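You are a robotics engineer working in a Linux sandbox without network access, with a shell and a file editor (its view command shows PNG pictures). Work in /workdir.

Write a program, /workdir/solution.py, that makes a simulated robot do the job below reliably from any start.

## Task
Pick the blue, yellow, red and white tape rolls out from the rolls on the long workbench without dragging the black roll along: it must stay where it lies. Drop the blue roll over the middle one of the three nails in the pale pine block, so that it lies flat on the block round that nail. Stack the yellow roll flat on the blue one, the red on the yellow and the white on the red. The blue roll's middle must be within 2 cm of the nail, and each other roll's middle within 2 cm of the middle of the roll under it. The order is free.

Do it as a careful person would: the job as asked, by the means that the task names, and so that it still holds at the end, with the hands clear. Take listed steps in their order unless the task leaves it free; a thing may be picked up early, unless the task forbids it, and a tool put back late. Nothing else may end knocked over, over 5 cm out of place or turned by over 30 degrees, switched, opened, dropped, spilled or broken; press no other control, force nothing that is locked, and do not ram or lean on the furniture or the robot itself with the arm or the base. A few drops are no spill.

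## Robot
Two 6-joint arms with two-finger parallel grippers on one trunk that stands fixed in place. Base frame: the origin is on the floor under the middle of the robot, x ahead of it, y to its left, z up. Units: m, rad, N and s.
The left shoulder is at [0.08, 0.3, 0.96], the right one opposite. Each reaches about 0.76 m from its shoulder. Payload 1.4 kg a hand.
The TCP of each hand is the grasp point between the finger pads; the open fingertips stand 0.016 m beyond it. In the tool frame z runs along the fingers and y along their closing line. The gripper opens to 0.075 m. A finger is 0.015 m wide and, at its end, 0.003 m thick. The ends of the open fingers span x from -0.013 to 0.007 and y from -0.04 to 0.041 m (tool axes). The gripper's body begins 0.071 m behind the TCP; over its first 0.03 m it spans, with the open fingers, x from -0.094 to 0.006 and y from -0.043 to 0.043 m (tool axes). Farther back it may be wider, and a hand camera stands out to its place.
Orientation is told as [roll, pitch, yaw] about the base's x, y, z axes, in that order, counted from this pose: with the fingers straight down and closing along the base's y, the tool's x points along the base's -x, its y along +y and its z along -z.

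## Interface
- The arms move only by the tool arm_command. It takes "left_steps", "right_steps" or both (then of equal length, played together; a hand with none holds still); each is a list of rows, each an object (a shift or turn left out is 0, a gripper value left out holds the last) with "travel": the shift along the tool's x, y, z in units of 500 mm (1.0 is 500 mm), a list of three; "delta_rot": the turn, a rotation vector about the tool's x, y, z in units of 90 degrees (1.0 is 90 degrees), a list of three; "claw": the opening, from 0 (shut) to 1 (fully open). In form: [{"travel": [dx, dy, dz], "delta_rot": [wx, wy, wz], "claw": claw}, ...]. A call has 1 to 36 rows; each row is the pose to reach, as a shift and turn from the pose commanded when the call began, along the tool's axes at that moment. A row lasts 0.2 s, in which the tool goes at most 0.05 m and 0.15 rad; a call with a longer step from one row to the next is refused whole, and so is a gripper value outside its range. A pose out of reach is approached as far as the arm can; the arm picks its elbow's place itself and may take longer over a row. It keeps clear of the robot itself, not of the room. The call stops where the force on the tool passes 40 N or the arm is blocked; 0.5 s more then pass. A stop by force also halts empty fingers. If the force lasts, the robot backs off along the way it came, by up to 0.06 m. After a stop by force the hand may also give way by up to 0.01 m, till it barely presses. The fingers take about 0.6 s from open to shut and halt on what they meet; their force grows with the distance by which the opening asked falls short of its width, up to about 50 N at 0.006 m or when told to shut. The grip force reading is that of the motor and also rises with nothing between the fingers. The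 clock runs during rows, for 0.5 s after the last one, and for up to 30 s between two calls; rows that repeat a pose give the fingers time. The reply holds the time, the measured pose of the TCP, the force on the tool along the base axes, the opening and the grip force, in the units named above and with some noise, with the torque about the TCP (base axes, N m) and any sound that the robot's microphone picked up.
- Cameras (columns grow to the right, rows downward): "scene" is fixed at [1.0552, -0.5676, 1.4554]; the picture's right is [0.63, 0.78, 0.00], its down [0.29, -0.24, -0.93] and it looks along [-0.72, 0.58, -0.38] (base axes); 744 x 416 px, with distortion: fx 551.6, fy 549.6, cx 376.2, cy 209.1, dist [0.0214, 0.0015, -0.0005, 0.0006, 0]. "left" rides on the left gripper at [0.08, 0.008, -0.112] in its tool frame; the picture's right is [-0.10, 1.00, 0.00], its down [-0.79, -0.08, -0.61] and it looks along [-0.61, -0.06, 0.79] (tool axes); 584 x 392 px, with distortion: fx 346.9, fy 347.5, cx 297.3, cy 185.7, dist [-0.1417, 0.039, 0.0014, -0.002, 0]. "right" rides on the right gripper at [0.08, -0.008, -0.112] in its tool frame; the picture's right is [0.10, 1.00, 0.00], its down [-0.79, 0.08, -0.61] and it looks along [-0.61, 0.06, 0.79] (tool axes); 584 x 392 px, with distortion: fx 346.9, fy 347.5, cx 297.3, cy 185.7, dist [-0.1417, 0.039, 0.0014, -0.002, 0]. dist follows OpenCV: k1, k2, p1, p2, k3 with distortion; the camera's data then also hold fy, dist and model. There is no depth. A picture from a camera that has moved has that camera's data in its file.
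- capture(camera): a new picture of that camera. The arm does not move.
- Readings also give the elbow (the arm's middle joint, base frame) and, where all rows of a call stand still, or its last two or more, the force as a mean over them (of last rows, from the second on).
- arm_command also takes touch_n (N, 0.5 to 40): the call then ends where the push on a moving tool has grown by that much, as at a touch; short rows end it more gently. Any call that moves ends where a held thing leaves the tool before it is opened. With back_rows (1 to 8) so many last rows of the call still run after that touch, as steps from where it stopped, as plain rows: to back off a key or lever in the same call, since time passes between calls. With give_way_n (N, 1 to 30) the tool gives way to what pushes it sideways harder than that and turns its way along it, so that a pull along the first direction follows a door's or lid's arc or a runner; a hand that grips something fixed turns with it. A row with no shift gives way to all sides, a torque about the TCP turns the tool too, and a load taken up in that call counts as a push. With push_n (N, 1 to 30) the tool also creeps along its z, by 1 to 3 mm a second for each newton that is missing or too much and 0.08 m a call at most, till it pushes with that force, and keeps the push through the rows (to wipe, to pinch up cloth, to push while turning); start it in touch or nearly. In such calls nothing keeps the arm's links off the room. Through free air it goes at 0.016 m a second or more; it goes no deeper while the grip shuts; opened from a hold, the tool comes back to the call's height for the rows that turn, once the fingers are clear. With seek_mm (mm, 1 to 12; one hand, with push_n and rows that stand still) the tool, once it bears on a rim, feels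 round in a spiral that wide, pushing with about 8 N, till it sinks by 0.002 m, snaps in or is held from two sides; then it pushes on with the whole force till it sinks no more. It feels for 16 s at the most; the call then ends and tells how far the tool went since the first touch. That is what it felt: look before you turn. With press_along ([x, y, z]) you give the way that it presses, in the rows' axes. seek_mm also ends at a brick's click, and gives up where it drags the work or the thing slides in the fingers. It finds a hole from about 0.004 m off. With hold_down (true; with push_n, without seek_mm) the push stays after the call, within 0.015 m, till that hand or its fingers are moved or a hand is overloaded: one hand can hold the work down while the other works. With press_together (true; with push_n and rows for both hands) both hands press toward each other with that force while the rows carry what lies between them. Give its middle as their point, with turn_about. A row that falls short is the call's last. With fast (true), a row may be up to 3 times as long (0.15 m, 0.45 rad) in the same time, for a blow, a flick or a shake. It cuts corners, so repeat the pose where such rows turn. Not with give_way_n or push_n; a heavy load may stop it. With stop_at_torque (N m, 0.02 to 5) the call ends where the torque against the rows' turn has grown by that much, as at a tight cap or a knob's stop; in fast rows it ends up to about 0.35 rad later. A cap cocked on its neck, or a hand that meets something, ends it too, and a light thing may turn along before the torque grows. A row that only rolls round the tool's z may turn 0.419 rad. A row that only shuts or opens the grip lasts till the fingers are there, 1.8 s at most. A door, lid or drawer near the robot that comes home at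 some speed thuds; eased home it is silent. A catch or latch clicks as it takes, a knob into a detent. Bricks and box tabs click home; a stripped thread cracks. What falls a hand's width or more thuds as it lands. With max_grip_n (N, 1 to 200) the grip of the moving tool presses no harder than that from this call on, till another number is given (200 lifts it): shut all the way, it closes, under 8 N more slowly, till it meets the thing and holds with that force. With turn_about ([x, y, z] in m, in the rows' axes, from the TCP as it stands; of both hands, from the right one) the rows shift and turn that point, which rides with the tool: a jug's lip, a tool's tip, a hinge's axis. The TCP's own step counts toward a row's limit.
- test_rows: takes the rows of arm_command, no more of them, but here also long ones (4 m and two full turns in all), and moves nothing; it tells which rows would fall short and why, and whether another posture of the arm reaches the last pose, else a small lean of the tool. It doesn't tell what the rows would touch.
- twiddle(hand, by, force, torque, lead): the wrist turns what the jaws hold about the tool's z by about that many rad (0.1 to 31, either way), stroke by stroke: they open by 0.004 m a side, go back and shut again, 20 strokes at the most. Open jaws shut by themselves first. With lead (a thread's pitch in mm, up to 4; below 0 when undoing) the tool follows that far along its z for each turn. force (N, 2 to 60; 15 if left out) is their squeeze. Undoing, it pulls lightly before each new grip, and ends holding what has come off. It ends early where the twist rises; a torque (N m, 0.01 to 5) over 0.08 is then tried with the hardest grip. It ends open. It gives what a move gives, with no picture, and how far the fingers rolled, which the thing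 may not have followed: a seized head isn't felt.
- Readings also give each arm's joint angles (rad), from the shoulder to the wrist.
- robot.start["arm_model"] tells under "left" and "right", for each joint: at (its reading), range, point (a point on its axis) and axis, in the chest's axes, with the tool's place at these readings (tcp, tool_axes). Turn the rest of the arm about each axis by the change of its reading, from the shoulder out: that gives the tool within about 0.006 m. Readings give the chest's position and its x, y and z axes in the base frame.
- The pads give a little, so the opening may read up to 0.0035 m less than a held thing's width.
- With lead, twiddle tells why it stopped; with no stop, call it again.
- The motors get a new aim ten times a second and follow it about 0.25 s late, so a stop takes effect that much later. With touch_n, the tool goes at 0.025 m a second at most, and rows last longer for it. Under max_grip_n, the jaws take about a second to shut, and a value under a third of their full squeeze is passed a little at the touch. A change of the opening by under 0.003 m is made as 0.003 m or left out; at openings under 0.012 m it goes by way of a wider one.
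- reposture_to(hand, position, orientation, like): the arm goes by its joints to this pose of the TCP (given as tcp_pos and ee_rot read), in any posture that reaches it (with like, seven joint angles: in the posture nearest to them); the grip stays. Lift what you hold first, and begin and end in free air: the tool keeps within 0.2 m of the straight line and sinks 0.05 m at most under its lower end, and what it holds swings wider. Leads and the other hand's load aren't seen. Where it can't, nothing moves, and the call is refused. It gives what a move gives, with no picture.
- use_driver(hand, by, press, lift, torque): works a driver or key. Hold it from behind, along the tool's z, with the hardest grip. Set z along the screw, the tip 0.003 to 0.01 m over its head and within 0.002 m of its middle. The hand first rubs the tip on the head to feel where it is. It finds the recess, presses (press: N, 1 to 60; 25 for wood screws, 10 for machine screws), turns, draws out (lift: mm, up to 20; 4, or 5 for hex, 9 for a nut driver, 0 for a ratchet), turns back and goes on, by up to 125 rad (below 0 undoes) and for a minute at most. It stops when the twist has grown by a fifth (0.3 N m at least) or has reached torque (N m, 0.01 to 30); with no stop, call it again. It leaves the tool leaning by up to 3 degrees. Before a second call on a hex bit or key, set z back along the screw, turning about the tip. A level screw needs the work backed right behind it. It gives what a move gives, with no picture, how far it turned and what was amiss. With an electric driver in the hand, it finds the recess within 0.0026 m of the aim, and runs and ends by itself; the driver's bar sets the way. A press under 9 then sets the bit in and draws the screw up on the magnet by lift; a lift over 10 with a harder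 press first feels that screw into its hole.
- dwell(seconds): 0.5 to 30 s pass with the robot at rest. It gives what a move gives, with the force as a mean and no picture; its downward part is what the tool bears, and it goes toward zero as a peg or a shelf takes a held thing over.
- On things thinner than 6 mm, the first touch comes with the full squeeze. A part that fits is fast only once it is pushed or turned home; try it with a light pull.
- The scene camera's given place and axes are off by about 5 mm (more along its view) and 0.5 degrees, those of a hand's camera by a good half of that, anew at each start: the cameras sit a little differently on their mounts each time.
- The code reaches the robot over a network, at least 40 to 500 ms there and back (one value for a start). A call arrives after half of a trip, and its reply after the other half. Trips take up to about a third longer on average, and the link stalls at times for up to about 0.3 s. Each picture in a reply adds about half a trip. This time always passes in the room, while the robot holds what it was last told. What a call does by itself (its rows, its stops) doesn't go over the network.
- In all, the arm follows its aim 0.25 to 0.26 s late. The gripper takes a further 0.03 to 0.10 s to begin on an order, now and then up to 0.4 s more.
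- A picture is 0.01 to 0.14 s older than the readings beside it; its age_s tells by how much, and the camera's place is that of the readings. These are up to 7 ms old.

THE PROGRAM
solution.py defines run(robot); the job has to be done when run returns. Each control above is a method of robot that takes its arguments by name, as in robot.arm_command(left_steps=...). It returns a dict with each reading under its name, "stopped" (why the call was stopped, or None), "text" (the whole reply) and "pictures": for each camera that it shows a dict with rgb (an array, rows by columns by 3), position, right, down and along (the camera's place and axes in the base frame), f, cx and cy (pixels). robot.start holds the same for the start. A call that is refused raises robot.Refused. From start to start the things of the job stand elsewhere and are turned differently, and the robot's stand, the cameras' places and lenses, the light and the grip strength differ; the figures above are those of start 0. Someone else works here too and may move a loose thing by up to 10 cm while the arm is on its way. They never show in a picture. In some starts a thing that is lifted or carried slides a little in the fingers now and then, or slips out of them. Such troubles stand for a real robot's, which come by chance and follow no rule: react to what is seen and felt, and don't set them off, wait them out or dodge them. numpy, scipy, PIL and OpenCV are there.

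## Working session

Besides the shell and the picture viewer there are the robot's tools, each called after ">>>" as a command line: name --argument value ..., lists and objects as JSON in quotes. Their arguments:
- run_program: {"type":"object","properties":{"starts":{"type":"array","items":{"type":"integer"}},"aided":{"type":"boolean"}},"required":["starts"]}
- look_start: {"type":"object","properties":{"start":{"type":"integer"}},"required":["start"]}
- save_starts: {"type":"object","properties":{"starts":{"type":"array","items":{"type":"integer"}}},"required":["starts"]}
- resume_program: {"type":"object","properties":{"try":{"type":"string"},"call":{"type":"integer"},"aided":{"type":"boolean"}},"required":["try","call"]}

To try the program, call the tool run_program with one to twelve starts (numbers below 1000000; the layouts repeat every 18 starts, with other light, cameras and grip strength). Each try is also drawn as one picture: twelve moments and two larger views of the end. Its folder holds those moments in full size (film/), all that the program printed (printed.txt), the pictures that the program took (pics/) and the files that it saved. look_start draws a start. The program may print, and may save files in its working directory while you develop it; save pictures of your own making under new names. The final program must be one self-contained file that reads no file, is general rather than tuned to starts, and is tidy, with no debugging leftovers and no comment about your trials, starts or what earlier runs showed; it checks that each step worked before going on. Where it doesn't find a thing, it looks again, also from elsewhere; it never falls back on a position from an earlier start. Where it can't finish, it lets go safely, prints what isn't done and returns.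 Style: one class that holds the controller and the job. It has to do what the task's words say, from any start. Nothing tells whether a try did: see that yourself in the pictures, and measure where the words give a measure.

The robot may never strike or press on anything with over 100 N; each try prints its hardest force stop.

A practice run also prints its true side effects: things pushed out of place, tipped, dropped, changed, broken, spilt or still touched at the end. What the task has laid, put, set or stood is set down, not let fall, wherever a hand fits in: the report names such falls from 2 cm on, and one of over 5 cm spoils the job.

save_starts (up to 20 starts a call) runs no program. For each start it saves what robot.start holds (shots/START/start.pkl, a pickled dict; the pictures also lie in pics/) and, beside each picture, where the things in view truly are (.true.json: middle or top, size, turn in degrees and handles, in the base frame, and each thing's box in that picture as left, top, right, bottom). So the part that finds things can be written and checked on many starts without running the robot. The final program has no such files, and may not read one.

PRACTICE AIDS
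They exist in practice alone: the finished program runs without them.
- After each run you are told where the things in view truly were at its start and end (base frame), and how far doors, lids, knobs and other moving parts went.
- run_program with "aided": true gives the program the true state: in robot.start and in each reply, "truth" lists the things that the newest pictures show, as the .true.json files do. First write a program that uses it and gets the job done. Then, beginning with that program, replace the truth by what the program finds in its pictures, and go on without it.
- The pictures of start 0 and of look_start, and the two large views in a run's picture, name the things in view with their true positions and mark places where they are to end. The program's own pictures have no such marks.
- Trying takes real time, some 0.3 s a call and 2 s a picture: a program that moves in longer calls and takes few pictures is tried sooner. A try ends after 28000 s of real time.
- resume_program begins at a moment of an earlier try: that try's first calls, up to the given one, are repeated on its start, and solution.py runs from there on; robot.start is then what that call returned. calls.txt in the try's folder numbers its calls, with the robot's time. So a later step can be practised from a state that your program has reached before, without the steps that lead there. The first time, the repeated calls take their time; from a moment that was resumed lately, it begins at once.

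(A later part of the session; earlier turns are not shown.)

>>> run_program --starts '[0,16,3]' --aided true

```text
start 0: the program ran to its end; ended at 239 s after 172 calls; force stops 0; side effects: none; picture: runs/010_start0/film.png
truly, at the start (base frame, m): tape roll middle [0.56, 0.088, 0.977], turned -180.0 degrees; pine block middle [0.565, -0.11, 0.96], turned -45.0 degrees; tape roll middle [0.555, 0.08, 0.958], turned 180.0 degrees; tape roll middle [0.604, 0.065, 0.939], turned -180.0 degrees; tape roll middle [0.549, 0.055, 0.939], turned -180.0 degrees; tape roll middle [0.57, 0.13, 0.939], turned -180.0 degrees; first started nail middle [0.516, -0.06, 0.995], slid to 0.0 (shut 0.0, open 0.023); second started nail middle [0.565, -0.11, 0.995], slid to 0.0 (shut 0.0, open 0.023); third started nail middle [0.614, -0.16, 0.995], slid to 0.0 (shut 0.0, open 0.023); bench vice spindle handle middle [0.332, 0.695, 0.966], turned to -0.0 degrees (shut 0.0, open 4320.0); hex key middle [0.683, -0.315, 0.706], turned -89.0 degrees; hex key middle [0.683, -0.436, 0.706], turned -92.0 degrees; hex key drawer middle [0.699, -0.41, 0.72], slid to 0.0 (shut 0.0, open 0.296)
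truly, at the end (base frame, m): tape roll middle [0.564, -0.112, 0.999], turned 169.0 degrees; pine block middle [0.565, -0.11, 0.96], turned -45.0 degrees; tape roll middle [0.562, -0.115, 1.018], turned 169.0 degrees; tape roll middle [0.569, -0.112, 1.037], turned 170.0 degrees; tape roll middle [0.571, -0.113, 1.056], turned -132.0 degrees; third started nail middle [0.614, -0.16, 0.995], slid to 0.0 (shut 0.0, open 0.023); first started nail middle [0.516, -0.06, 0.995], slid to 0.0 (shut 0.0, open 0.023); tape roll middle [0.57, 0.13, 0.939], turned 180.0 degrees; bench vice moving jaw middle [0.47, 0.695, 1.025], slid to -0.0 (shut 0.0, open 0.072); flat file middle [0.737, 0.25, 0.943], turned -89.0 degrees; bench vice spindle handle middle [0.332, 0.695, 0.966], turned to -0.0 degrees (shut 0.0, open 4320.0); bench vice swivel body middle [0.566, 0.695, 1.017], turned to 0.0 degrees (shut -45.0, open 45.0)
truly, parts that move: first started nail slides from 0 (shut) to 23 (open) mm: 0 at the start, 0 to 0 on the way, 0 at the end; second started nail slides from 0 (shut) to 23 (open) mm: 0 at the start, 0 to 0 on the way, 0 at the end; third started nail slides from 0 (shut) to 23 (open) mm: 0 at the start, 0 to 0 on the way, 0 at the end; bench vice spindle handle turns from 0 (shut) to 4320 (open) degrees: -0 at the start, -0 to -0 on the way, -0 at the end; hex key drawer slides from 0 (shut) to 296 (open) mm: 0 at the start, 0 to 0 on the way, 0 at the end; bench vice moving jaw slides from 0 (shut) to 72 (open) mm: -0 at the start, -0 to -0 on the way, -0 at the end; bench vice swivel body turns from -45 (shut) to 45 (open) degrees: 0 at the start, 0 to 0 on the way, 0 at the end; second slotted screw turns from 0 (shut) to 720 (open) degrees: 0 at the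 start, 0 to 0 on the way, 0 at the end
the yellow one has moved
done
calls 173 cpu 22

start 16: the program ran to its end; ended at 222 s after 132 calls; force stops 0; side effects: none; picture: runs/010_start16/film.png
truly, at the start (base frame, m): tape roll middle [0.61, 0.038, 0.977], turned -180.0 degrees; pine block middle [0.612, -0.161, 0.96], turned -123.0 degrees; tape roll middle [0.605, 0.03, 0.958], turned 180.0 degrees; tape roll middle [0.654, 0.015, 0.939], turned -180.0 degrees; tape roll middle [0.599, 0.005, 0.939], turned -180.0 degrees; third started nail middle [0.573, -0.219, 0.995], slid to 0.0 (shut 0.0, open 0.023); second started nail middle [0.612, -0.161, 0.995], slid to 0.0 (shut 0.0, open 0.023); tape roll middle [0.62, 0.08, 0.939], turned -180.0 degrees; first started nail middle [0.651, -0.103, 0.995], slid to 0.0 (shut 0.0, open 0.023); bench vice spindle handle middle [0.382, 0.645, 0.966], turned to -0.0 degrees (shut 0.0, open 4320.0); hex key middle [0.733, -0.365, 0.706], turned -89.0 degrees; bench vice moving jaw middle [0.52, 0.645, 1.025], slid to -0.0 (shut 0.0, open 0.072); hex key drawer middle [0.749, -0.46, 0.72], slid to 0.0 (shut 0.0, open 0.296); flat file middle [0.787, 0.2, 0.943], turned -89.0 degrees; bench vice swivel body middle [0.616, 0.645, 1.017], turned to 0.0 degrees (shut -45.0, open 45.0)
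truly, at the end (base frame, m): tape roll middle [0.611, -0.162, 0.999], turned 165.0 degrees; pine block middle [0.612, -0.161, 0.96], turned -123.0 degrees; tape roll middle [0.613, -0.163, 1.018], turned 157.0 degrees; tape roll middle [0.616, -0.161, 1.037], turned 165.0 degrees; tape roll middle [0.616, -0.16, 1.056], turned 165.0 degrees; third started nail middle [0.573, -0.219, 0.995], slid to 0.0 (shut 0.0, open 0.023); first started nail middle [0.651, -0.103, 0.995], slid to 0.0 (shut 0.0, open 0.023); tape roll middle [0.62, 0.08, 0.939], turned 180.0 degrees; bench vice spindle handle middle [0.382, 0.645, 0.966], turned to -0.0 degrees (shut 0.0, open 4320.0); bench vice moving jaw middle [0.52, 0.645, 1.025], slid to -0.0 (shut 0.0, open 0.072); bench vice swivel body middle [0.616, 0.645, 1.017], turned to 0.0 degrees (shut -45.0, open 45.0)
truly, parts that move: third started nail slides from 0 (shut) to 23 (open) mm: 0 at the start, 0 to 0 on the way, 0 at the end; second started nail slides from 0 (shut) to 23 (open) mm: 0 at the start, 0 to 0 on the way, 0 at the end; first started nail slides from 0 (shut) to 23 (open) mm: 0 at the start, 0 to 0 on the way, 0 at the end; bench vice spindle handle turns from 0 (shut) to 4320 (open) degrees: -0 at the start, -0 to -0 on the way, -0 at the end; bench vice moving jaw slides from 0 (shut) to 72 (open) mm: -0 at the start, -0 to -0 on the way, -0 at the end; hex key drawer slides from 0 (shut) to 296 (open) mm: 0 at the start, 0 to 0 on the way, 0 at the end; bench vice swivel body turns from -45 (shut) to 45 (open) degrees: 0 at the start, 0 to 0 on the way, 0 at the end; second slotted screw turns from 0 (shut) to 720 (open) degrees: 0 at the start, 0 to 0 on the way, 0 at the end
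done
calls 133 cpu 20

start 3: the program ran to its end; ended at 146 s after 126 calls; force stops 0; side effects: none; picture: runs/010_start3/film.png
truly, at the start (base frame, m): tape roll middle [0.56, 0.238, 0.977], turned -180.0 degrees; pine block middle [0.552, 0.032, 0.96], turned 9.0 degrees; tape roll middle [0.555, 0.23, 0.958], turned 180.0 degrees; tape roll middle [0.604, 0.215, 0.939], turned -180.0 degrees; tape roll middle [0.549, 0.205, 0.939], turned -180.0 degrees; tape roll middle [0.57, 0.28, 0.939], turned -180.0 degrees; first started nail middle [0.483, 0.022, 0.995], slid to 0.0 (shut 0.0, open 0.023); second started nail middle [0.552, 0.032, 0.995], slid to 0.0 (shut 0.0, open 0.023); hex key middle [0.683, -0.286, 0.706], turned -92.0 degrees; third started nail middle [0.621, 0.042, 0.995], slid to 0.0 (shut 0.0, open 0.023); hex key middle [0.683, -0.165, 0.706], turned -89.0 degrees; hex key drawer middle [0.699, -0.26, 0.72], slid to 0.0 (shut 0.0, open 0.296); flat file middle [0.737, 0.4, 0.943], turned -89.0 degrees
truly, at the end (base frame, m): tape roll middle [0.554, 0.028, 0.999], turned 159.0 degrees; pine block middle [0.552, 0.032, 0.96], turned 9.0 degrees; tape roll middle [0.555, 0.027, 1.018], turned 118.0 degrees; tape roll middle [0.555, 0.027, 1.037], turned -154.0 degrees; tape roll middle [0.555, 0.025, 1.056], turned -178.0 degrees; tape roll middle [0.57, 0.28, 0.939], turned -180.0 degrees; first started nail middle [0.483, 0.022, 0.995], slid to 0.0 (shut 0.0, open 0.023); third started nail middle [0.621, 0.042, 0.995], slid to 0.0 (shut 0.0, open 0.023); flat file middle [0.737, 0.4, 0.943], turned -89.0 degrees; flat screwdriver middle [0.792, 0.405, 0.943], turned -91.0 degrees
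truly, parts that move: first started nail slides from 0 (shut) to 23 (open) mm: 0 at the start, 0 to 0 on the way, 0 at the end; second started nail slides from 0 (shut) to 23 (open) mm: 0 at the start, 0 to 0 on the way, 0 at the end; third started nail slides from 0 (shut) to 23 (open) mm: 0 at the start, 0 to 0 on the way, 0 at the end; hex key drawer slides from 0 (shut) to 296 (open) mm: 0 at the start, 0 to 0 on the way, 0 at the end; first slotted screw turns from 0 (shut) to 720 (open) degrees: 0 at the start, 0 to 0 on the way, 0 at the end; second slotted screw turns from 0 (shut) to 720 (open) degrees: 0 at the start, 0 to 0 on the way, 0 at the end
done
calls 127 cpu 16
```

```bash
cd /workdir; wc -l src/*.py dev_tail.py; cat build.sh; cat src/a_head.py
```

```text
  139 src/a_head.py
  357 src/b_vision.py
   89 src/b_zplan.py
  227 src/c_sight.py
  120 src/d_motion.py
  281 src/e_job.py
   36 dev_tail.py
 1249 total
#!/bin/sh
cd /workdir; cat src/*.py > solution.py; [ "$1" = dev ] && cat dev_tail.py >> solution.py; python3 -m py_compile solution.py
"""Stack the blue, yellow, red and white tape rolls round the middle nail of the pine block.

Sight: every picture is matched against models of the rolls, the block and its nails.  One
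Kalman filter holds their places together with the pose error of each camera, so a hand is
steered by where it truly is rather than by where its motors read it.

Motion: the work lies near the end of the arms' reach, so a hand must lean, and it has to keep
that lean from pick to place for the roll to stay flat.  A planner picks the hand, the lean and
the headings that keep clear of everything; where none serves both ends, the roll is set down
on a free spot of the bench and gripped anew.
"""
from types import SimpleNamespace

import cv2
import numpy as np
from scipy.sparse import coo_matrix
from scipy.sparse.csgraph import dijkstra
from scipy.spatial.transform import Rotation

# The things of the job (m).
ORDER = ("blue", "yellow", "red", "white")
RADIUS = {"blue": 0.0329, "yellow": 0.0314, "red": 0.0302, "white": 0.0282, "black": 0.0324}
BORE = {"blue": 0.0199, "yellow": 0.0186, "red": 0.0182, "white": 0.0166, "black": 0.0192}
THINGS = ("block", *RADIUS)
ROLL_H = 0.019
BEVEL = 0.001
BLOCK = np.array([0.22, 0.08, 0.06])
NAIL_PITCH = 0.07
NAIL_H = 0.025
BENCH_Z = 0.93
BENCH_THICK = 0.04

# The robot (m, rad).  WRIST leads from the crossing of the last two joints to the TCP, in tool axes.
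HANDS = ("left", "right")
UP = np.array([0.0, 0.0, 1.0])
TOOL_DOWN = np.diag([-1.0, 1.0, -1.0])
FULL_OPEN = 0.075
SHOULDER_OUT, UPPER_ARM, FOREARM, WRIST_LINK = 0.02, 0.264, 0.2523, 0.0743
FOREARM_CRANK, WRIST_RANGE = 0.24, 1.53
WRIST = np.array([0.045, 0, 0.1657])
CAMERA_RADIUS = 0.012
SIGHT_LINE = np.array([-0.39, 0, 0.92])

# The grip: fingertips this far above the roll's foot, its middle this far ahead of the TCP.
TIP_GAP = 0.006
GRIP_AHEAD = 0.005
GRIP_TOLERANCE = np.array([0.004, 0.002, 0.0025])
STAND_OFF = 0.09
LIFT = 0.02
LEANS = np.radians(np.arange(30, 83, 2.5))
SWERVES = np.radians(np.arange(-50, 51, 5))

# Outline of a finger as its camera sees it: tool x, distance outside the pad, tool z.
FINGER_OUTLINE = np.array([
    [-26.9, 0.4, -12], [-21.4, 0.4, -3], [-14.6, 0.4, 6], [-7.6, 0.4, 13.5], [-5.3, 0.4, 15.8],
    [5.8, 0.4, 16], [5.8, 3.0, 16], [5.8, 3.5, 13.5], [5.8, 5.6, 2], [5.8, 6.8, -6],
    [5.8, 9.6, -16], [5.8, 14.9, -28]]) / 1000
FINGER_ROOT = np.array([[6.4, 23, -50], [6.4, 25, -66], [-55, 25, -66], [-55, 0.4, -58]]) / 1000

# Filter state.  Camera: turn (own axes), shift.  Block: middle, yaw.  Roll: middle, tilt.
SLOT = {"left": slice(0, 6), "right": slice(6, 12), "scene": slice(12, 18), "block": slice(18, 22)}
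SLOT.update({name: slice(22 + 5 * i, 27 + 5 * i) for i, name in enumerate(RADIUS)})
STATE_SIZE = 47

Setback = RuntimeError
Impasse = LookupError


# ---------------------------------------------------------------------------------- geometry

def turn(vector):
    vector = np.asarray(vector, float)
    return Rotation.from_rotvec(vector.reshape(-1, 3)).as_matrix().reshape(vector.shape + (3,))


def turn_vector(matrix):
    return Rotation.from_matrix(matrix).as_rotvec()


def unit(v):
    return v / np.maximum(np.linalg.norm(v, axis=-1, keepdims=True), 1e-12)


def ramp(value, zero, one):
    return np.clip((value - zero) / (one - zero), 0, 1)


def grid(*axes):
    return np.stack(np.meshgrid(*axes, indexing="ij"), -1).reshape(-1, len(axes))


def span(half, step):
    return np.arange(-int(half / step + 0.5), int(half / step + 0.5) + 1) * step


def along(points, pitch):
    """Evenly spaced samples of a polyline, with the direction at each."""
    samples, directions = [], []
    for a, b in zip(points[:-1], points[1:]):
        count = max(1, round(np.linalg.norm(b - a) / pitch))
        samples.append(a + np.outer((np.arange(count) + 0.5) / count, b - a))
        directions.append(np.tile(unit(b - a), (count, 1)))
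    return np.vstack(samples), np.vstack(directions)


def roll_axis(roll):
    return turn([roll[3], roll[4], 0]) @ UP


def nail_feet(block):
    way = np.array([np.cos(block[3]), np.sin(block[3]), 0])
    return block[:3] + UP * BLOCK[2] / 2 + np.outer([-1, 0, 1], way) * NAIL_PITCH


def slab_crossing(start, step, half):
    step = np.where(np.abs(step) < 1e-9, 1e-9, step)
    a, b = (-half - start) / step, (half - start) / step
    return np.minimum(a, b), np.maximum(a, b)


def behind(points, eye, name, thing):
    """Which of the points the named thing hides from the eye."""
    if name == "bench":
        share = (points[..., 0] - thing[0] - thing[1] * points[..., 1]) / np.maximum(points[..., 0] - eye[0], 1e-6)
        return (share > 0) & (share < 1) & (points[..., 2] + share * (eye[2] - points[..., 2]) < BENCH_Z - 0.001)
    if name == "block":
        axes = turn(UP * thing[3])
        near, far = slab_crossing((points - thing[:3]) @ axes, (eye - points) @ axes, BLOCK / 2 - 0.001)
        near, far = near.max(-1), far.min(-1)
    else:
        axes = turn([thing[3], thing[4], 0])
        start, step = (points - thing[:3]) @ axes, (eye - points) @ axes
        near, far = slab_crossing(start[..., 2], step[..., 2], ROLL_H / 2 - 0.001)
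        a = (step[..., :2] ** 2).sum(-1) + 1e-12
        b = (start[..., :2] * step[..., :2]).sum(-1)
        root = np.sqrt(np.maximum(b * b - a * ((start[..., :2] ** 2).sum(-1) - (RADIUS[name] + 0.001) ** 2), 0))
        near, far = np.maximum(near, (-b - root) / a), np.minimum(far, (-b + root) / a)
    return np.maximum(near, 0) < np.minimum(far, 1)
```

```bash
cd /workdir; cat src/e_job.py; cat dev_tail.py
```

```text
    def viewpoints(self, missing):
        """Ever more places to look from for the missing things: hand, target and distance."""
        for distance in (0.3, 0.38):
            for name in [name for name in THINGS if name in missing & self.known]:
                target = np.r_[self.thing(name)[:2], min(self.thing(name)[2], BENCH_Z + 0.08)]
                for hand in sorted(HANDS, key=lambda h: np.linalg.norm(target - self.base[h]) - 0.1 * (h == self.active)):
                    if name in missing:
                        yield hand, target, distance
            self.take_hand(None)
            targets = self.scene_hints(missing) + [self.thing(name)[:3] for name in missing & self.known & {"block"}]
            for target in targets + [np.array([self.edge[0] + 0.1, y, BENCH_Z]) for y in (0.1, -0.1, 0.3, -0.3)]:
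                for hand in HANDS:
                    if np.linalg.norm(target - self.base[hand]) < 0.8:
                        yield hand, target, distance

    def find(self, names):
        """Looks till all these things have been seen afresh."""
        missing = set(names)
        for hand, target, distance in self.viewpoints(missing):
            missing -= self.look_at(hand, target, distance, missing)
            if not missing:
                return
        raise Impasse("can't find: " + ", ".join(sorted(missing)))

    def survey(self):
        """Finds the bench's edge and all things, and learns each hand's pose error on the way."""
        hints = self.scene_hints(("block",) + ORDER[:3])
        places = hints[:1] + [self.thing("block")[:3]] * ("block" in self.known)
        middle = np.mean(places, 0) if places else np.array([0.58, 0, 0])
        seen = set()
        for hand in HANDS:
            seen |= self.look_at(hand, np.array([min(middle[0], 0.6) - 0.03, middle[1], BENCH_Z + 0.02]), 0.38, set(THINGS) - seen)
            self.measure_edge()
            if seen - {"block"}:
                heap = np.mean([self.thing(name)[:3] for name in seen - {"block"}], 0)
                seen |= self.look_at(hand, heap, 0.28, set(THINGS) - seen)
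                self.measure_edge()
        self.doubted = set(THINGS) - seen

    # ------------------------------------------------------------------------------ planning

    def ease(self, hand, places, axes, obstacles, rise):
        """How well (1: with room to spare, 0: just) the hand can grip or let go at these poses."""
        room = [(clearances(HAND_SHAPE, places - back * axes[..., 2], axes, obstacles) / HAND_SHAPE[:, 4]).min(-1)
                for back in (0, 0.025, 0.055, STAND_OFF)]
        slack = [self.slack(hand, places + UP * up, axes) / 0.022 for up in (0, rise)]
        sight = 0.6 + 0.4 * ramp((places + axes @ self.mount[hand][0])[..., 2] - BENCH_Z, -0.005, 0.01)
        return np.minimum.reduce(room + slack + [sight])

    def grips(self, roll, obstacles, rise=LIFT):
        """For each hand and lean, the ease of the best grip of a roll that lies so, and its heading."""
        leans, swerves = np.meshgrid(LEANS, SWERVES, indexing="ij")
        eases, headings = [], []
        for hand in HANDS:
            heading = self.azimuth(hand, roll) + swerves
            ease = self.ease(hand, *grip_poses(roll, heading, leans), obstacles, rise) - 0.1 * np.abs(swerves)
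            eases.append(ease.max(1))
            headings.append(heading[0, ease.argmax(1)])
        return np.array(eases), np.array(headings)

    def seat(self, name):
        """Where a roll of the stack belongs, and how far above that it has to pass to get there."""
        level = ORDER.index(name)
        nail = nail_feet(self.thing("block"))[1]
        under = self.thing(ORDER[level - 1]) if level and self.in_place(ORDER[level - 1]) else None
        middle = nail + UP * (level + 0.5) * ROLL_H if under is None else under[:3] + UP * ROLL_H
        return np.r_[middle, 0, 0], max(NAIL_H - level * ROLL_H, 0) + 0.012

    def in_place(self, name):
        """Whether this roll, and each one under it, lies flat where it belongs."""
        level, roll = ORDER.index(name), self.thing(name)
        if name not in self.known or (self.held and self.held.name == name) or (level and not self.in_place(ORDER[level - 1])):
            return False
        off = roll - self.seat(name)[0]
        return np.linalg.norm(off[:2]) < 0.013 and abs(off[2]) < 0.006 and np.linalg.norm(off[3:]) < 0.12

    def free_spots(self, name):
        """Places on the bench, near its edge and near this roll, with nothing else close by."""
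        xs, ys = grid([0.06, 0.09], self.thing(name)[1] + span(0.24, 0.03)).T
        spots = np.c_[self.edge[0] + self.edge[1] * ys + xs, ys, np.full(len(ys), BENCH_Z + ROLL_H / 2), 0 * ys, 0 * ys]
        room = np.minimum.reduce([distance_to(spots[:, :3], *item) for item in self.things(name).items() if item[0] != "bench"])
        return spots[room > RADIUS[name] + 0.02]

    def plan(self, name, aside=False):
        """The best next transfer of a roll: onto the stack if that is easy, else to a spot from where it is."""
        obstacles = self.things(name)
        picks, headings = self.grips(self.thing(name), obstacles)
        picks -= 0.1 * np.abs(LEANS - 0.75)
        seat, rise = self.seat(name)
        puts = self.grips(seat, obstacles, rise)[0]

        def transfer(ends, spot, worth):
            both = np.minimum(picks, ends) + 0.05 * (picks + ends)
            i, j = np.unravel_index(both.argmax(), both.shape)
            ease = min(picks[i, j], ends[i, j])
            return SimpleNamespace(name=name, hand=HANDS[i], lean=LEANS[j], heading=headings[i, j], spot=spot,
                                   ease=ease, worth=min(ease, worth))

        options = [] if aside else [transfer(puts, None, 1)]
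        if aside or options[0].ease < min(0.7, picks.max() - 0.15):
            for spot in self.free_spots(name):
                there = self.grips(spot, obstacles)[0]
                options.append(transfer(there, spot, np.minimum(there, puts).max()))
                options[-1].worth -= 0.1 + 0.3 * np.linalg.norm(spot[:3] - self.thing(name)[:3])
        if not options:
            raise Impasse(f"there is no free spot for the {name} roll")
        return max(options, key=lambda option: option.worth)

    def covering(self, name):
        """The rolls that lie on this one, the highest first."""
        roll = self.thing(name)
        above = [other for other in RADIUS if other in self.known and self.thing(other)[2] > roll[2] + ROLL_H / 2
                 and np.linalg.norm(self.thing(other)[:2] - roll[:2]) < RADIUS[name] + RADIUS[other] - 0.003]
        return sorted(above, key=lambda other: -self.thing(other)[2])

    def next_plan(self, name):
        """The transfer that brings this roll nearer to its seat; that may be one of a roll in its way."""
        if self.covering(name):
            return self.plan(self.covering(name)[0], aside=True)
        plan = self.plan(name)
        if plan.ease < 0.45:
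            best = self.grips(self.thing(name), self.things(name))[0].max()
            for other in ORDER[ORDER.index(name) + 1:]:
                if self.grips(self.thing(name), self.things(name, other))[0].max() > best + 0.2:
                    plan = max(plan, self.plan(other, aside=True), key=lambda option: option.ease)
        if plan.ease < 0.05:
            raise Impasse(f"no hand has the room and the reach to move the {name} roll")
        return plan

    # ------------------------------------------------------------------------------ handling

    def pick(self, plan):
        name, hand = plan.name, plan.hand
        planned = self.things()
        self.take_hand(hand)

        def grip_pose(back):
            place, axes = grip_poses(self.thing(name), plan.heading, plan.lean)
            return place - back * axes[:, 2], axes

        def check():
            self.drift(name, [0.002] * 3 + [0, 0])
            if name not in self.look(hand) and self.visible_share(self.view, name) > 0.35:
                self.doubted.add(name)
                raise Setback(f"the {name} roll isn't where it was")
            for other in THINGS:
                if np.linalg.norm(self.thing(other)[:3] - planned[other][:3]) > 0.012:
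                    raise Setback(f"the {other} one has moved")

        self.travel(hand, *grip_pose(STAND_OFF))
        check()
        self.move(hand, [grip_pose(0.058)], 0.012, fine=True)
        check()
        self.move(hand, [grip_pose(0.03)], 0.008, fine=True)
        self.settle(hand, *grip_pose(0.03), [0.006, 0.0012, 0.004])
        check()
        self.move(hand, [grip_pose(-0.001)], 0.006, fine=True)
        self.settle(hand, *grip_pose(0), GRIP_TOLERANCE)
        for _ in range(3):
            check()
            self.note("miss", np.round(self.miss(hand, *grip_pose(0)) * 1000, 1))
            if not self.settle(hand, *grip_pose(0), 1.3 * GRIP_TOLERANCE):
                break
        self.set_claw(hand, 0, 0, max_grip_n=6)
        self.set_claw(hand, 0, max_grip_n=200)
        if not 0.8 < self.reading[hand + "_opening"] / (2 * RADIUS[name]) < 1.12:
            raise Setback(f"the fingers missed the {name} roll")
        place, axes = self.true_pose(hand)
        roll = self.thing(name)
        self.held = SimpleNamespace(name=name, hand=hand, spot=plan.spot, offset=(roll[:3] - place) @ axes * [1, 0, 1], axis=roll_axis(roll) @ axes)
        self.move(hand, [(place + UP * (LIFT + 0.003), axes)], 0.006, fine=True)
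        self.look_in_hand()

    def look_in_hand(self):
        seen = self.look(self.held.hand)
        if self.held.name not in seen and self.visible_share(self.view, self.held.name) > 0.35:
            raise Setback(f"the {self.held.name} roll doesn't sit in the fingers as it did")
        return seen

    def put_down(self):
        held, hand = self.held, self.held.hand
        level = ORDER.index(held.name)

        def goal():
            return self.seat(held.name) if held.spot is None else (held.spot, LIFT)

        def poses(headings, above):
            ahead = unit(np.array([0, 0, 1]) - held.axis * held.axis[2])
            axes = turn(np.multiply.outer(headings, UP)) @ np.array([ahead, np.cross(held.axis, ahead), held.axis])
            return goal()[0][:3] + UP * above - axes @ held.offset, axes

        def check():
            support = (("block",) + ORDER)[level]
            if support not in self.look_in_hand() and held.spot is None and self.visible_share(self.view, support) > 0.3:
                self.doubted.add(support)
                raise Setback(f"the {support} one isn't where it was")

        headings = self.azimuth(hand, goal()[0]) + SWERVES
        eases = self.ease(hand, *poses(headings, 0), self.things(held.name), goal()[1]) - 0.1 * np.abs(SWERVES)
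        heading = headings[eases.argmax()]
        self.note("put ease %.2f" % eases.max())
        self.travel(hand, *poses(heading, goal()[1] + 0.004))
        for _ in range(3):
            check()
            if not self.settle(hand, *poses(heading, goal()[1]), [0.004, 0.004, 0.009]):
                break
        self.move(hand, [poses(heading, 0.007)], 0.006, fine=True)
        check()
        self.settle(hand, *poses(heading, 0.007), [0.003, 0.003, 0.009])
        for _ in range(4):
            gap = -self.miss(hand, *poses(heading, 0))[2]
            self.note("gap %.1f" % (gap * 1000))
            if gap < 0.0015:
                break
            self.nudge(hand, -UP * np.clip(gap, 0.002, 0.005))
        self.let_go(hand)

    def let_go(self, hand):
        """Opens the fingers and draws them back the way they point."""
        place, axes = self.true_pose(hand)
        if self.held:
            self.put(self.held.name, place + axes @ self.held.offset)
        self.held = None
        self.set_claw(hand, 1, 1)
        self.move(hand, [(place + UP * 0.003, axes), (place - 0.06 * axes[:, 2] + UP * 0.006, axes)], 0.01, fine=True)
        self.look(hand)

    def recover(self):
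        """Brings the working hand into the clear after a setback."""
        hand = self.active
        if hand is None:
            return
        if self.held and self.reading[hand + "_opening"] < 1.5 * RADIUS[self.held.name]:
            self.doubted.add(self.held.name)
            self.held = None
        place, axes = self.true_pose(hand)
        if self.held:
            self.move(hand, [(place + UP * 0.01 - 0.01 * axes[:, 2], axes)], 0.01, fine=True)
            self.held.spot = min(self.free_spots(self.held.name), key=lambda spot: np.linalg.norm(spot[:3] - place))
        else:
            self.let_go(hand)

    # ------------------------------------------------------------------------------ the job

    def step(self):
        """Does the next thing that is needed; tells whether the job was found done."""
        if self.held:
            self.put_down()
        elif self.doubted:
            self.find(self.doubted)
        elif not self.in_place(ORDER[-1]):
            plan = self.next_plan(next(name for name in ORDER if not self.in_place(name)))
            self.note("plan", plan.name, plan.hand, np.round(np.degrees([plan.lean, plan.heading])), plan.spot, round(plan.ease, 2), round(plan.worth, 2))
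            self.pick(plan)
        else:
            self.find(THINGS)
            self.take_hand(None)
            return self.in_place(ORDER[-1])
        return False

    def work(self):
        self.unfold()
        self.survey()
        trouble = False
        for _ in range(40):
            try:
                if trouble:
                    trouble = False
                    self.recover()
                if self.step():
                    print("done")
                    return
            except Setback as setback:
                print(setback)
                self.note("SETBACK", setback)
                trouble = True


def run(robot):
    TapeStacker(robot).work()


# ======================= development only
import pickle, time, traceback
COL = {.072: 'blue', .068: 'yellow', .066: 'red', .061: 'white', .071: 'black'}
class Tap:
    def __init__(s, r):
        s.r = r; s.start = r.start; s.Refused = r.Refused; s.log = [dict(f='start', r=dict(r.start))]; s.T = {}; s.tr(r.start)
    def tr(s, r):
        for t in r.get('truth', []):
            if t['name'] == 'tape roll': s.T[COL.get(t['size'][1], '?')] = np.r_[t['centre'], t['yaw'], t['tilt']]
            if t['name'] == 'pine block': s.T['block'] = np.r_[t['centre'], t['yaw'], t['tilt']]
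    def __getattr__(s, f):
        def call(**k):
            r = getattr(s.r, f)(**k); s.log.append(dict(f=f, k=k, r=dict(r))); s.tr(r); return r
        return call
class Dev(TapeStacker):
    def note(s, *w): print('[%d]' % (len(s.robot.log) - 1), *w, file=s.out)
    def command(s, hand, rows, aim, **o):
        try: super().command(hand, rows, aim, **o)
        finally:
            r = s.reading; p, R = s.read_pose(hand)
            s.note('  cmd', hand[0], len(rows), 't%.0f' % r['time'], 'lag', np.round((p - aim[0]) * 1e3, 1), 'F', np.round(r[hand + '_wrist_force']), 'op', r[hand + '_opening'], r[hand + '_gripper_force'], 'tcp', np.round(s.true_pose(hand)[0], 4), r['stopped'] or '')
    def looked(s, c):
        T = s.robot.T
        s.robot.log[-1]['dbg'] = dict(things=s.things(), seen=s.seen, eye=s.view.eye, axes=s.view.axes, hand=np.packbits(s.view.hand))
        s.note('look', c[0], ' '.join(n[:3] + ('' if n in s.seen else '!') + ':' + ','.join(f"{x[0]}{x[1]*100:.0f}/{x[2]*100:.0f}/{(x[4] or 0)*100:.0f}" for x in X) for n, X in s.sighted.items()))
        if T: s.note('   err', ' '.join(n[:3] + str(np.round((s.thing(n)[:3] - T[n][:3]) * 1e3).astype(int)) for n in THINGS if n in s.known and n in T), 'cam', np.round(np.degrees(s.thing(c)[:3]), 1), np.round(s.thing(c)[3:] * 1e3))
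        if s.held: s.note('   held', np.round(s.held.offset * 1e3, 1), 'tilt', np.round(np.degrees(s.thing(s.held.name)[3:]), 1), 'true', T.get(s.held.name))
def run(robot):
    np.set_printoptions(suppress=True, linewidth=200)
    j = Dev(Tap(robot)); j.out = open('notes.txt', 'w'); t0 = time.process_time()
    try: j.work()
    except Exception: traceback.print_exc(); traceback.print_exc(file=j.out)
    finally:
        j.out.close(); pickle.dump(j.robot.log, open('log.pkl', 'wb')); print('calls', len(j.robot.log), 'cpu %.0f' % (time.process_time() - t0))
```

```bash
cd /workdir; cat src/c_sight.py; cat src/d_motion.py
```

```text
# ---------------------------------------------------------------------------------- the robot and its job

class TapeStacker:
    def __init__(self, robot):
        self.robot = robot
        self.reading = robot.start
        self.base, self.aim, self.given_mount, self.mount, self.mount_views = {}, {}, {}, {}, {}
        self.state, self.cov = np.zeros(STATE_SIZE), np.eye(STATE_SIZE)
        for hand in HANDS:
            joints = robot.start["arm_model"][hand]["point"]
            self.base[hand] = np.r_[joints[0][:2], joints[1][2]] + robot.start["chest position"]
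            place, axes = self.aim[hand] = self.read_pose(hand)
            view = make_view(robot.start["pictures"][hand])
            self.given_mount[hand] = self.mount[hand] = (axes.T @ (view.eye - place), axes.T @ view.axes)
            self.mount_views[hand] = []
            self.loosen(hand, [0.04] * 3 + [0.007] * 3)
        self.loosen("scene", [0.009] * 3 + [0.008] * 3)
        self.known, self.doubted = set(), set()
        self.last_eye, self.wood = {}, {}
        self.edge, self.edge_lines = np.array([0.42, 0.0]), []
        self.held = self.active = self.view = self.black_at_first = None

    def read_pose(self, hand):
        axes = Rotation.from_euler("xyz", self.reading[hand + "_ee_rot"]).as_matrix() @ TOOL_DOWN
        return np.array(self.reading[hand + "_tcp_pos"], float), axes

    # ------------------------------------------------------------------------------ the filter

    def thing(self, name):
        return self.state[SLOT[name]].copy()

    def things(self, *without):
        """The bench and all that is known to be on it."""
        return {"bench": self.edge} | {name: self.thing(name) for name in THINGS if name in self.known - set(without)}

    def loosen(self, name, sigmas):
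        """Forgets what the filter has learnt about one camera or thing."""
        self.cov[SLOT[name], :] = self.cov[:, SLOT[name]] = 0
        self.cov[SLOT[name], SLOT[name]] = np.diag(np.square(sigmas))

    def drift(self, name, sigmas):
        self.cov[SLOT[name], SLOT[name]] += np.diag(np.square(sigmas))

    def put(self, name, pose, tilt=0.004):
        """Enters a thing afresh at about this pose."""
        if name == "block":
            self.state[SLOT[name]] = [pose[0], pose[1], BENCH_Z + BLOCK[2] / 2, pose[3]]
            self.loosen(name, [0.03, 0.03, 0.0005, 0.1])
        else:
            self.state[SLOT[name]] = np.r_[pose, 0, 0][:5]
            self.loosen(name, [0.03] * 3 + [tilt] * 2)
        self.known.add(name)

    def aim_view(self, view, camera):
        error = self.thing(camera)
        view.axes, view.eye = view.read_axes @ turn(error[:3]), view.read_eye + error[3:]

    def middle_jacobian(self, view, camera, name):
        """How the place where a thing's middle seems to be depends on the state."""
        thing = self.thing(name)
        return state_jacobian(view, camera, name, thing, np.tile(thing[:3], (3, 1)), np.eye(3))

    def fit(self, view, camera, name, middle):
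        """One filter update from the contour of a thing seen about here; returns how well it fits."""
        prior, information = self.state.copy(), np.linalg.inv(self.cov)
        ray = middle - view.eye
        distance = np.linalg.norm(ray)
        noise = (0.0015 + 0.004 * distance) ** 2 * np.eye(3) + 0.04 ** 2 * np.outer(ray, ray)
        jacobian = self.middle_jacobian(view, camera, name)
        self.state += self.cov @ jacobian.T @ np.linalg.solve(jacobian @ self.cov @ jacobian.T + noise, middle - prior[SLOT[name]][:3])
        zoom = np.clip(0.15 / distance, 1, 2.5)
        for reach in (9, 7, 5, 4, 3, 2.5, 2, 2):
            self.aim_view(view, camera)
            things = self.things()
            points, normals, found, weights = match_contour(view, name, things, reach, zoom)
            weights = weights / (1 + (found / max(0.35 * reach, 0.8)) ** 2)
            jacobian = state_jacobian(view, camera, name, things[name], points, pixel_gradient(view, points, normals) / zoom)
            matrix = information + jacobian.T * weights @ jacobian / 4
            self.state += np.linalg.solve(matrix, information @ (prior - self.state) + jacobian.T @ (weights * found) / 4)
        self.cov = np.linalg.inv(matrix)
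        self.aim_view(view, camera)
        return weights.sum() / max(len(weights), 20)

    # ------------------------------------------------------------------------------ seeing

    def take_view(self, camera):
        view = make_view(self.robot.capture(camera=camera)["pictures"][camera])
        if camera in HANDS:
            opening = self.reading[camera + "_opening"]
            if opening > FULL_OPEN - 0.001 and len(self.mount_views[camera]) < 3:
                mount, quality = fit_mount(self.mount_views[camera] + [view], self.given_mount[camera])
                if quality > 0.55:
                    self.mount[camera] = mount
                    self.mount_views[camera].append(view)
            view.hand = hand_mask(view, self.mount[camera], opening, 2 if self.mount_views[camera] else 12)
            way = min(np.linalg.norm(view.eye - self.last_eye.get(camera, view.eye)) / 0.12, 1.0)
            self.drift(camera, [0.0015 + 0.006 * way] * 3 + [0.0005 + 0.002 * way] * 3)
            self.last_eye[camera] = view.eye
        self.aim_view(view, camera)
        tint, count = bench_tint(view)
        if camera not in self.wood or (count > 400 and view.eye[2] > BENCH_Z + 0.08):
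            self.wood[camera] = tint
        view.colours = colour_maps(view, self.wood[camera])
        return view

    def visible_share(self, view, name):
        """The share of a known thing's outline that this view should show."""
        if name not in self.known:
            return 0.0
        things = self.things()
        points = (block_edges(things[name], view.eye) if name == "block" else roll_contour(name, things[name], view.eye))[0]
        return float((in_sight(view, project(view, points)) & ~hidden(points, view.eye, name, things)).mean())

    def spot(self, view, camera, name, scope):
        """Searches the view for a thing: where it is "expected", "nearby", or "anywhere" on the bench."""
        things = self.things()
        rough = self.cov[SLOT[camera], SLOT[camera]][0, 0] > 0.02 ** 2
        if scope == "anywhere":
            guess, spread = np.array([0.64, 0.03, 0, 0]), np.array([0.22, 0.52, 0.024 * rough])
        else:
            jacobian = self.middle_jacobian(view, camera, name)
            guess, spread = things[name][:4], np.clip(3 * np.sqrt(np.diag(jacobian @ self.cov @ jacobian.T)), 0.006, 0.05)
            spread = np.maximum(spread, [0.04, 0.04, 0.006] if scope == "nearby" else 0)
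        if name == "block":
            guess[2] = BENCH_Z + BLOCK[2] / 2
            return search_block(view, guess, np.r_[spread, np.pi / 2 if scope == "anywhere" else 0.05 + 0.1 * rough])
        if scope != "anywhere":
            middles = guess[:3] + grid(*[span(s, 0.003 + s / 12) for s in spread])
            return search_roll(view, name, middles, roll_axis(things[name]), things)
        heights = BENCH_Z + np.arange(0.004 - spread[2], 0.145, 0.006)
        middles = grid(guess[0] + span(spread[0], 0.006), guess[1] + span(spread[1], 0.006), heights)
        return search_roll(view, name, middles, UP, things)

    def observe(self, view, camera, name, seek):
        """Finds one thing in the view and updates the filter; tells whether it was found."""
        share = self.visible_share(view, name)
        fair, good = (0.36, 0.55) if name == "block" else (0.55, 0.75)
        scopes = ["unmoved", "expected"] * (share > 0.25) + ["nearby"] * (share > 0.4 and name != "block") + ["anywhere"] * seek
        before = best = self.state, self.cov, self.known
        best_quality = 0
        for scope in scopes:
            afresh = scope in ("nearby", "anywhere")
            self.state, self.cov, self.known = (part.copy() for part in before)
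            self.aim_view(view, camera)
            pose, score = (self.thing(name), 1) if scope == "unmoved" else self.spot(view, camera, name, scope)
            self.sighted.setdefault(name, []).append([scope[0], round(score, 2), round(share, 2), pose, None])
            if score < ((1 if name == "block" else 0.3) if afresh else 0.1 + 0.3 * share):
                continue
            if afresh:
                self.put(name, pose)
            quality = self.fit(view, camera, name, pose[:3]) - 0.05 * afresh
            self.sighted[name][-1][-1] = quality
            sound = not afresh or self.visible_share(view, name) > (0.6 if name == "block" else 0.35)
            if name == "block":
                sound &= block_score(view, self.thing(name)) > (1 if afresh else 0.7 * share)
            if sound and quality > max(fair, best_quality + 0.04):
                best, best_quality = (self.state, self.cov, self.known), quality
            if best_quality > good or (best_quality > fair and scope == "nearby"):
                break
        self.state, self.cov, self.known = best
        self.aim_view(view, camera)
        return best_quality > 0

    def tool_in(self, view, hand):
        axes = view.axes @ self.mount[hand][1].T
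        return view.eye - axes @ self.mount[hand][0], axes

    def follow_held(self, view):
        """Enters the held roll where the hand has it."""
        place, axes = self.tool_in(view, self.held.hand)
        axis = axes @ self.held.axis
        tilt = unit(np.cross(UP, axis)) * np.arccos(np.clip(axis[2], -1, 1))
        self.state[SLOT[self.held.name]] = np.r_[place + axes @ self.held.offset, tilt[:2]]
        self.loosen(self.held.name, [0.004] * 3 + [0.03] * 2)

    def observe_held(self, view):
        """Updates where the roll sits between the fingers; tells whether it was seen there."""
        held = self.held
        self.follow_held(view)
        error, cov = self.thing(held.hand), self.cov.copy()
        self.loosen(held.hand, [1e-5] * 6)
        found = self.observe(view, held.hand, held.name, False)
        if found:
            place, axes = self.tool_in(view, held.hand)
            roll = self.thing(held.name)
            held.offset, held.axis = (roll[:3] - place) @ axes, roll_axis(roll) @ axes
        self.state[SLOT[held.hand]], self.cov = error, cov
        return found

    def look(self, camera, seek=()):
        """Takes a picture and updates all that it shows; things in seek are searched for anywhere."""
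        view = self.view = self.take_view(camera)
        for name in self.known:
            self.drift(name, [0.0003, 0.0003, 0, 0.002] if name == "block" else [0.0003] * 3 + [0, 0])
        self.sighted = {}
        in_hand = {self.held.name} if self.held and self.held.hand == camera else set()
        seen = in_hand if in_hand and self.observe_held(view) else set()
        seen = seen | {name for name in THINGS if name not in in_hand and self.observe(view, camera, name, name in seek)}
        if in_hand:
            self.follow_held(view)
        self.doubted = (self.doubted | {name for name in THINGS if self.visible_share(view, name) > 0.6}) - seen
        self.seen = seen
        self.looked(camera)
        return seen

    def scene_hints(self, names):
        """Rough places of things from the fixed camera, which is too far off to rely on for the rolls."""
        self.view = view = self.take_view("scene")
        self.sighted = {}
        if "block" in names and self.observe(view, "scene", "block", True):
            self.drift("block", [0.003, 0.003, 0, 0.01])
        found = [self.spot(view, "scene", name, "anywhere") for name in RADIUS if name in names]
        return [middle for middle, score in sorted(found, key=lambda f: -f[1]) if score > 0.33]

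    def measure_edge(self):
        line, score = search_bench_edge(self.view)
        self.note("edge", line, round(score, 2))
        if score > 0.6:
            self.edge_lines.append(line)
            self.edge = np.median(self.edge_lines, 0)

    def note(self, *words):
        pass

    def looked(self, camera):
        pass

    # ------------------------------------------------------------------------------ moving

    def true_pose(self, hand):
        """Where the tool truly is: its reading, corrected by what its camera has seen."""
        (given_eye, given_axes), (eye, eye_axes), error = self.given_mount[hand], self.mount[hand], self.thing(hand)
        place, axes = self.read_pose(hand)
        true_axes = axes @ given_axes @ turn(error[:3]) @ eye_axes.T
        return place + axes @ given_eye + error[3:] - true_axes @ eye, true_axes

    def as_read(self, hand, places, axes):
        """The readings at which the tool truly has these poses."""
        (given_eye, given_axes), (eye, eye_axes), error = self.given_mount[hand], self.mount[hand], self.thing(hand)
        read_axes = axes @ eye_axes @ turn(error[:3]).T @ given_axes.T
        return places + axes @ eye - error[3:] - read_axes @ given_eye, read_axes

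    def slack(self, hand, places, axes):
        return reach_slack(self.base[hand], *self.as_read(hand, places, axes))

    def azimuth(self, hand, place):
        return np.arctan2(place[1] - self.base[hand][1], place[0] - self.base[hand][0])

    def move(self, hand, poses, step=0.035, fine=False, **options):
        """Leads the tool through these true poses.  A fine move allows for how far it trails its aim."""
        aims, shift, twist = [self.aim[hand]], np.zeros(3), np.eye(3)
        if fine:
            place, axes = self.read_pose(hand)
            shift, twist = aims[0][0] - place, aims[0][1] @ axes.T
        for pose in poses:
            (start, start_axes), (place, axes) = aims[-1], self.as_read(hand, *pose)
            way, spin = place + shift - start, turn_vector(twist @ axes @ start_axes.T)
            count = 1 + int(max(np.linalg.norm(way) / step, np.linalg.norm(spin) / 0.12))
            aims += [(start + way * k / count, turn(spin * k / count) @ start_axes) for k in range(1, count + 1)]
        for first in range(1, len(aims), 36):
            origin, frame = self.aim[hand]
            part = aims[first:first + 36]
            rows = [{"travel": ((place - origin) @ frame / 0.5).tolist(),
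                     "delta_rot": (turn_vector(frame.T @ axes) / (np.pi / 2)).tolist()} for place, axes in part]
            self.command(hand, rows, part[-1], **options)

    def command(self, hand, rows, aim, **options):
        self.reading = self.robot.arm_command(**{hand + "_steps": rows}, **options)
        read = self.read_pose(hand)
        short = "out of reach" in self.reading["text"] or np.linalg.norm(read[0] - aim[0]) > 0.025
        trouble = self.reading["stopped"] or ("it fell short of its aim" if short else None)
        self.aim[hand] = read if trouble else aim
        if trouble:
            raise Setback(f"the {hand} arm was stopped: {trouble}")

    def set_claw(self, hand, *claws, **options):
        self.command(hand, [{"claw": claw} for claw in claws], self.aim[hand], **options)

    def nudge(self, hand, shift):
        place, axes = self.aim[hand]
        self.command(hand, [{"travel": (shift @ axes / 0.5).tolist()}], (place + shift, axes))

    def miss(self, hand, place, axes):
        """The way from the tool to a place: ahead, sideways and up."""
        return (place - self.true_pose(hand)[0]) @ turn(UP * np.arctan2(axes[1, 2], axes[0, 2]))

    def settle(self, hand, place, axes, within):
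        """Makes up for the joints' friction till the tool is at the place; tells whether it had to move."""
        for count in range(5):
            miss = self.miss(hand, place, axes)
            if (np.abs(miss) < within).all():
                break
            shift = np.clip(miss * [0.7, 1, 0.8], -0.01, 0.01) * (np.abs(miss) > np.multiply(within, [1, 0.4, 0.6]))
            self.nudge(hand, turn(UP * np.arctan2(axes[1, 2], axes[0, 2])) @ shift)
        return count > 0

    def travel(self, hand, place, axes):
        """Goes to a true pose along a way that rises and draws back as far as needed to keep clear."""
        start, start_axes = self.true_pose(hand)
        spin = turn_vector(axes @ start_axes.T)
        shares = np.linspace(0, 1, 2 + int(max(np.linalg.norm(place - start) / 0.02, np.linalg.norm(spin) / 0.1)))
        line = (start + np.outer(shares, place - start))[:, None, None]
        detours = np.arange(10)[:, None] * 0.016
        places = line + detours[:, None] * UP + detours * unit((self.base[hand] - line) * [1, 1, 0])
        frames = np.broadcast_to((turn(np.outer(shares, spin)) @ start_axes)[:, None, None], places.shape + (3,))
        held = self.held if self.held and self.held.hand == hand else None
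        shape = np.r_[HAND_SHAPE, roll_shape(held.name, held.offset, held.axis)] if held else HAND_SHAPE
        room = clearances(shape, places, frames, self.things(held and held.name)).min(-1)
        slack = np.minimum(self.slack(hand, places, frames), np.linalg.norm((places - self.base[hand])[..., :2], axis=-1) - 0.24)
        lack = np.maximum(0.022 - room, 0) + np.maximum(0.012 - slack, 0)
        if held:
            lack += np.maximum(self.edge[0] + self.edge[1] * places[..., 1] + 0.05 - places[..., 0], 0) / 3
        way = cheapest_way(places, 1 + (lack / 0.005) ** 2 + 500 * ((room < 0.001) | (slack < 0)))
        places, frames = places.reshape(-1, 3)[way], frames.reshape(-1, 3, 3)[way]
        self.note("travel", hand, len(way), "room %.3f slack %.3f" % (room.ravel()[way][1:-1].min(initial=1), slack.ravel()[way].min()))
        self.move(hand, list(zip(places[1:], frames[1:])))

    def park_pose(self, hand):
        return self.base[hand] + [0.32, 0, 0.15], lean_axes(0, 0.5)

    def unfold(self):
        """Raises both hands from before the bench to above it."""
        for hand in HANDS:
            self.move(hand, [(self.base[hand] + [0.26, 0, 0.03], lean_axes(0, 0.17)),
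                             (self.base[hand] + [0.28, 0, 0.13], lean_axes(0, 0.38)), self.park_pose(hand)], 0.045)

    def take_hand(self, hand):
        """Parks the other hand if it is out."""
        if self.active not in (None, hand):
            self.travel(self.active, *self.park_pose(self.active))
        self.active = hand

    def view_pose(self, hand, target, distance, swerve=0.0):
        """The nearest and most upright clear pose from which the hand's camera has the target in view."""
        leans, distances = grid(LEANS, distance + np.arange(12) * 0.025).T
        axes = lean_axes(self.azimuth(hand, target) + swerve + 0 * leans, leans)
        places = target - np.einsum("nij,nj->ni", axes, np.outer(distances, SIGHT_LINE) + self.mount[hand][0])
        room = clearances(HAND_SHAPE, places, axes, self.things()).min(-1)
        lack = np.maximum(0.04 - room, 0) + np.maximum(0.012 - self.slack(hand, places, axes), 0)
        best = np.argmin(100 * lack + distances + 0.25 * leans)
        return places[best], axes[best]

    def look_at(self, hand, target, distance, seek=(), swerve=0.0):
        self.take_hand(hand)
        self.travel(hand, *self.view_pose(hand, target, distance, swerve))
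        return self.look(hand, seek)
```

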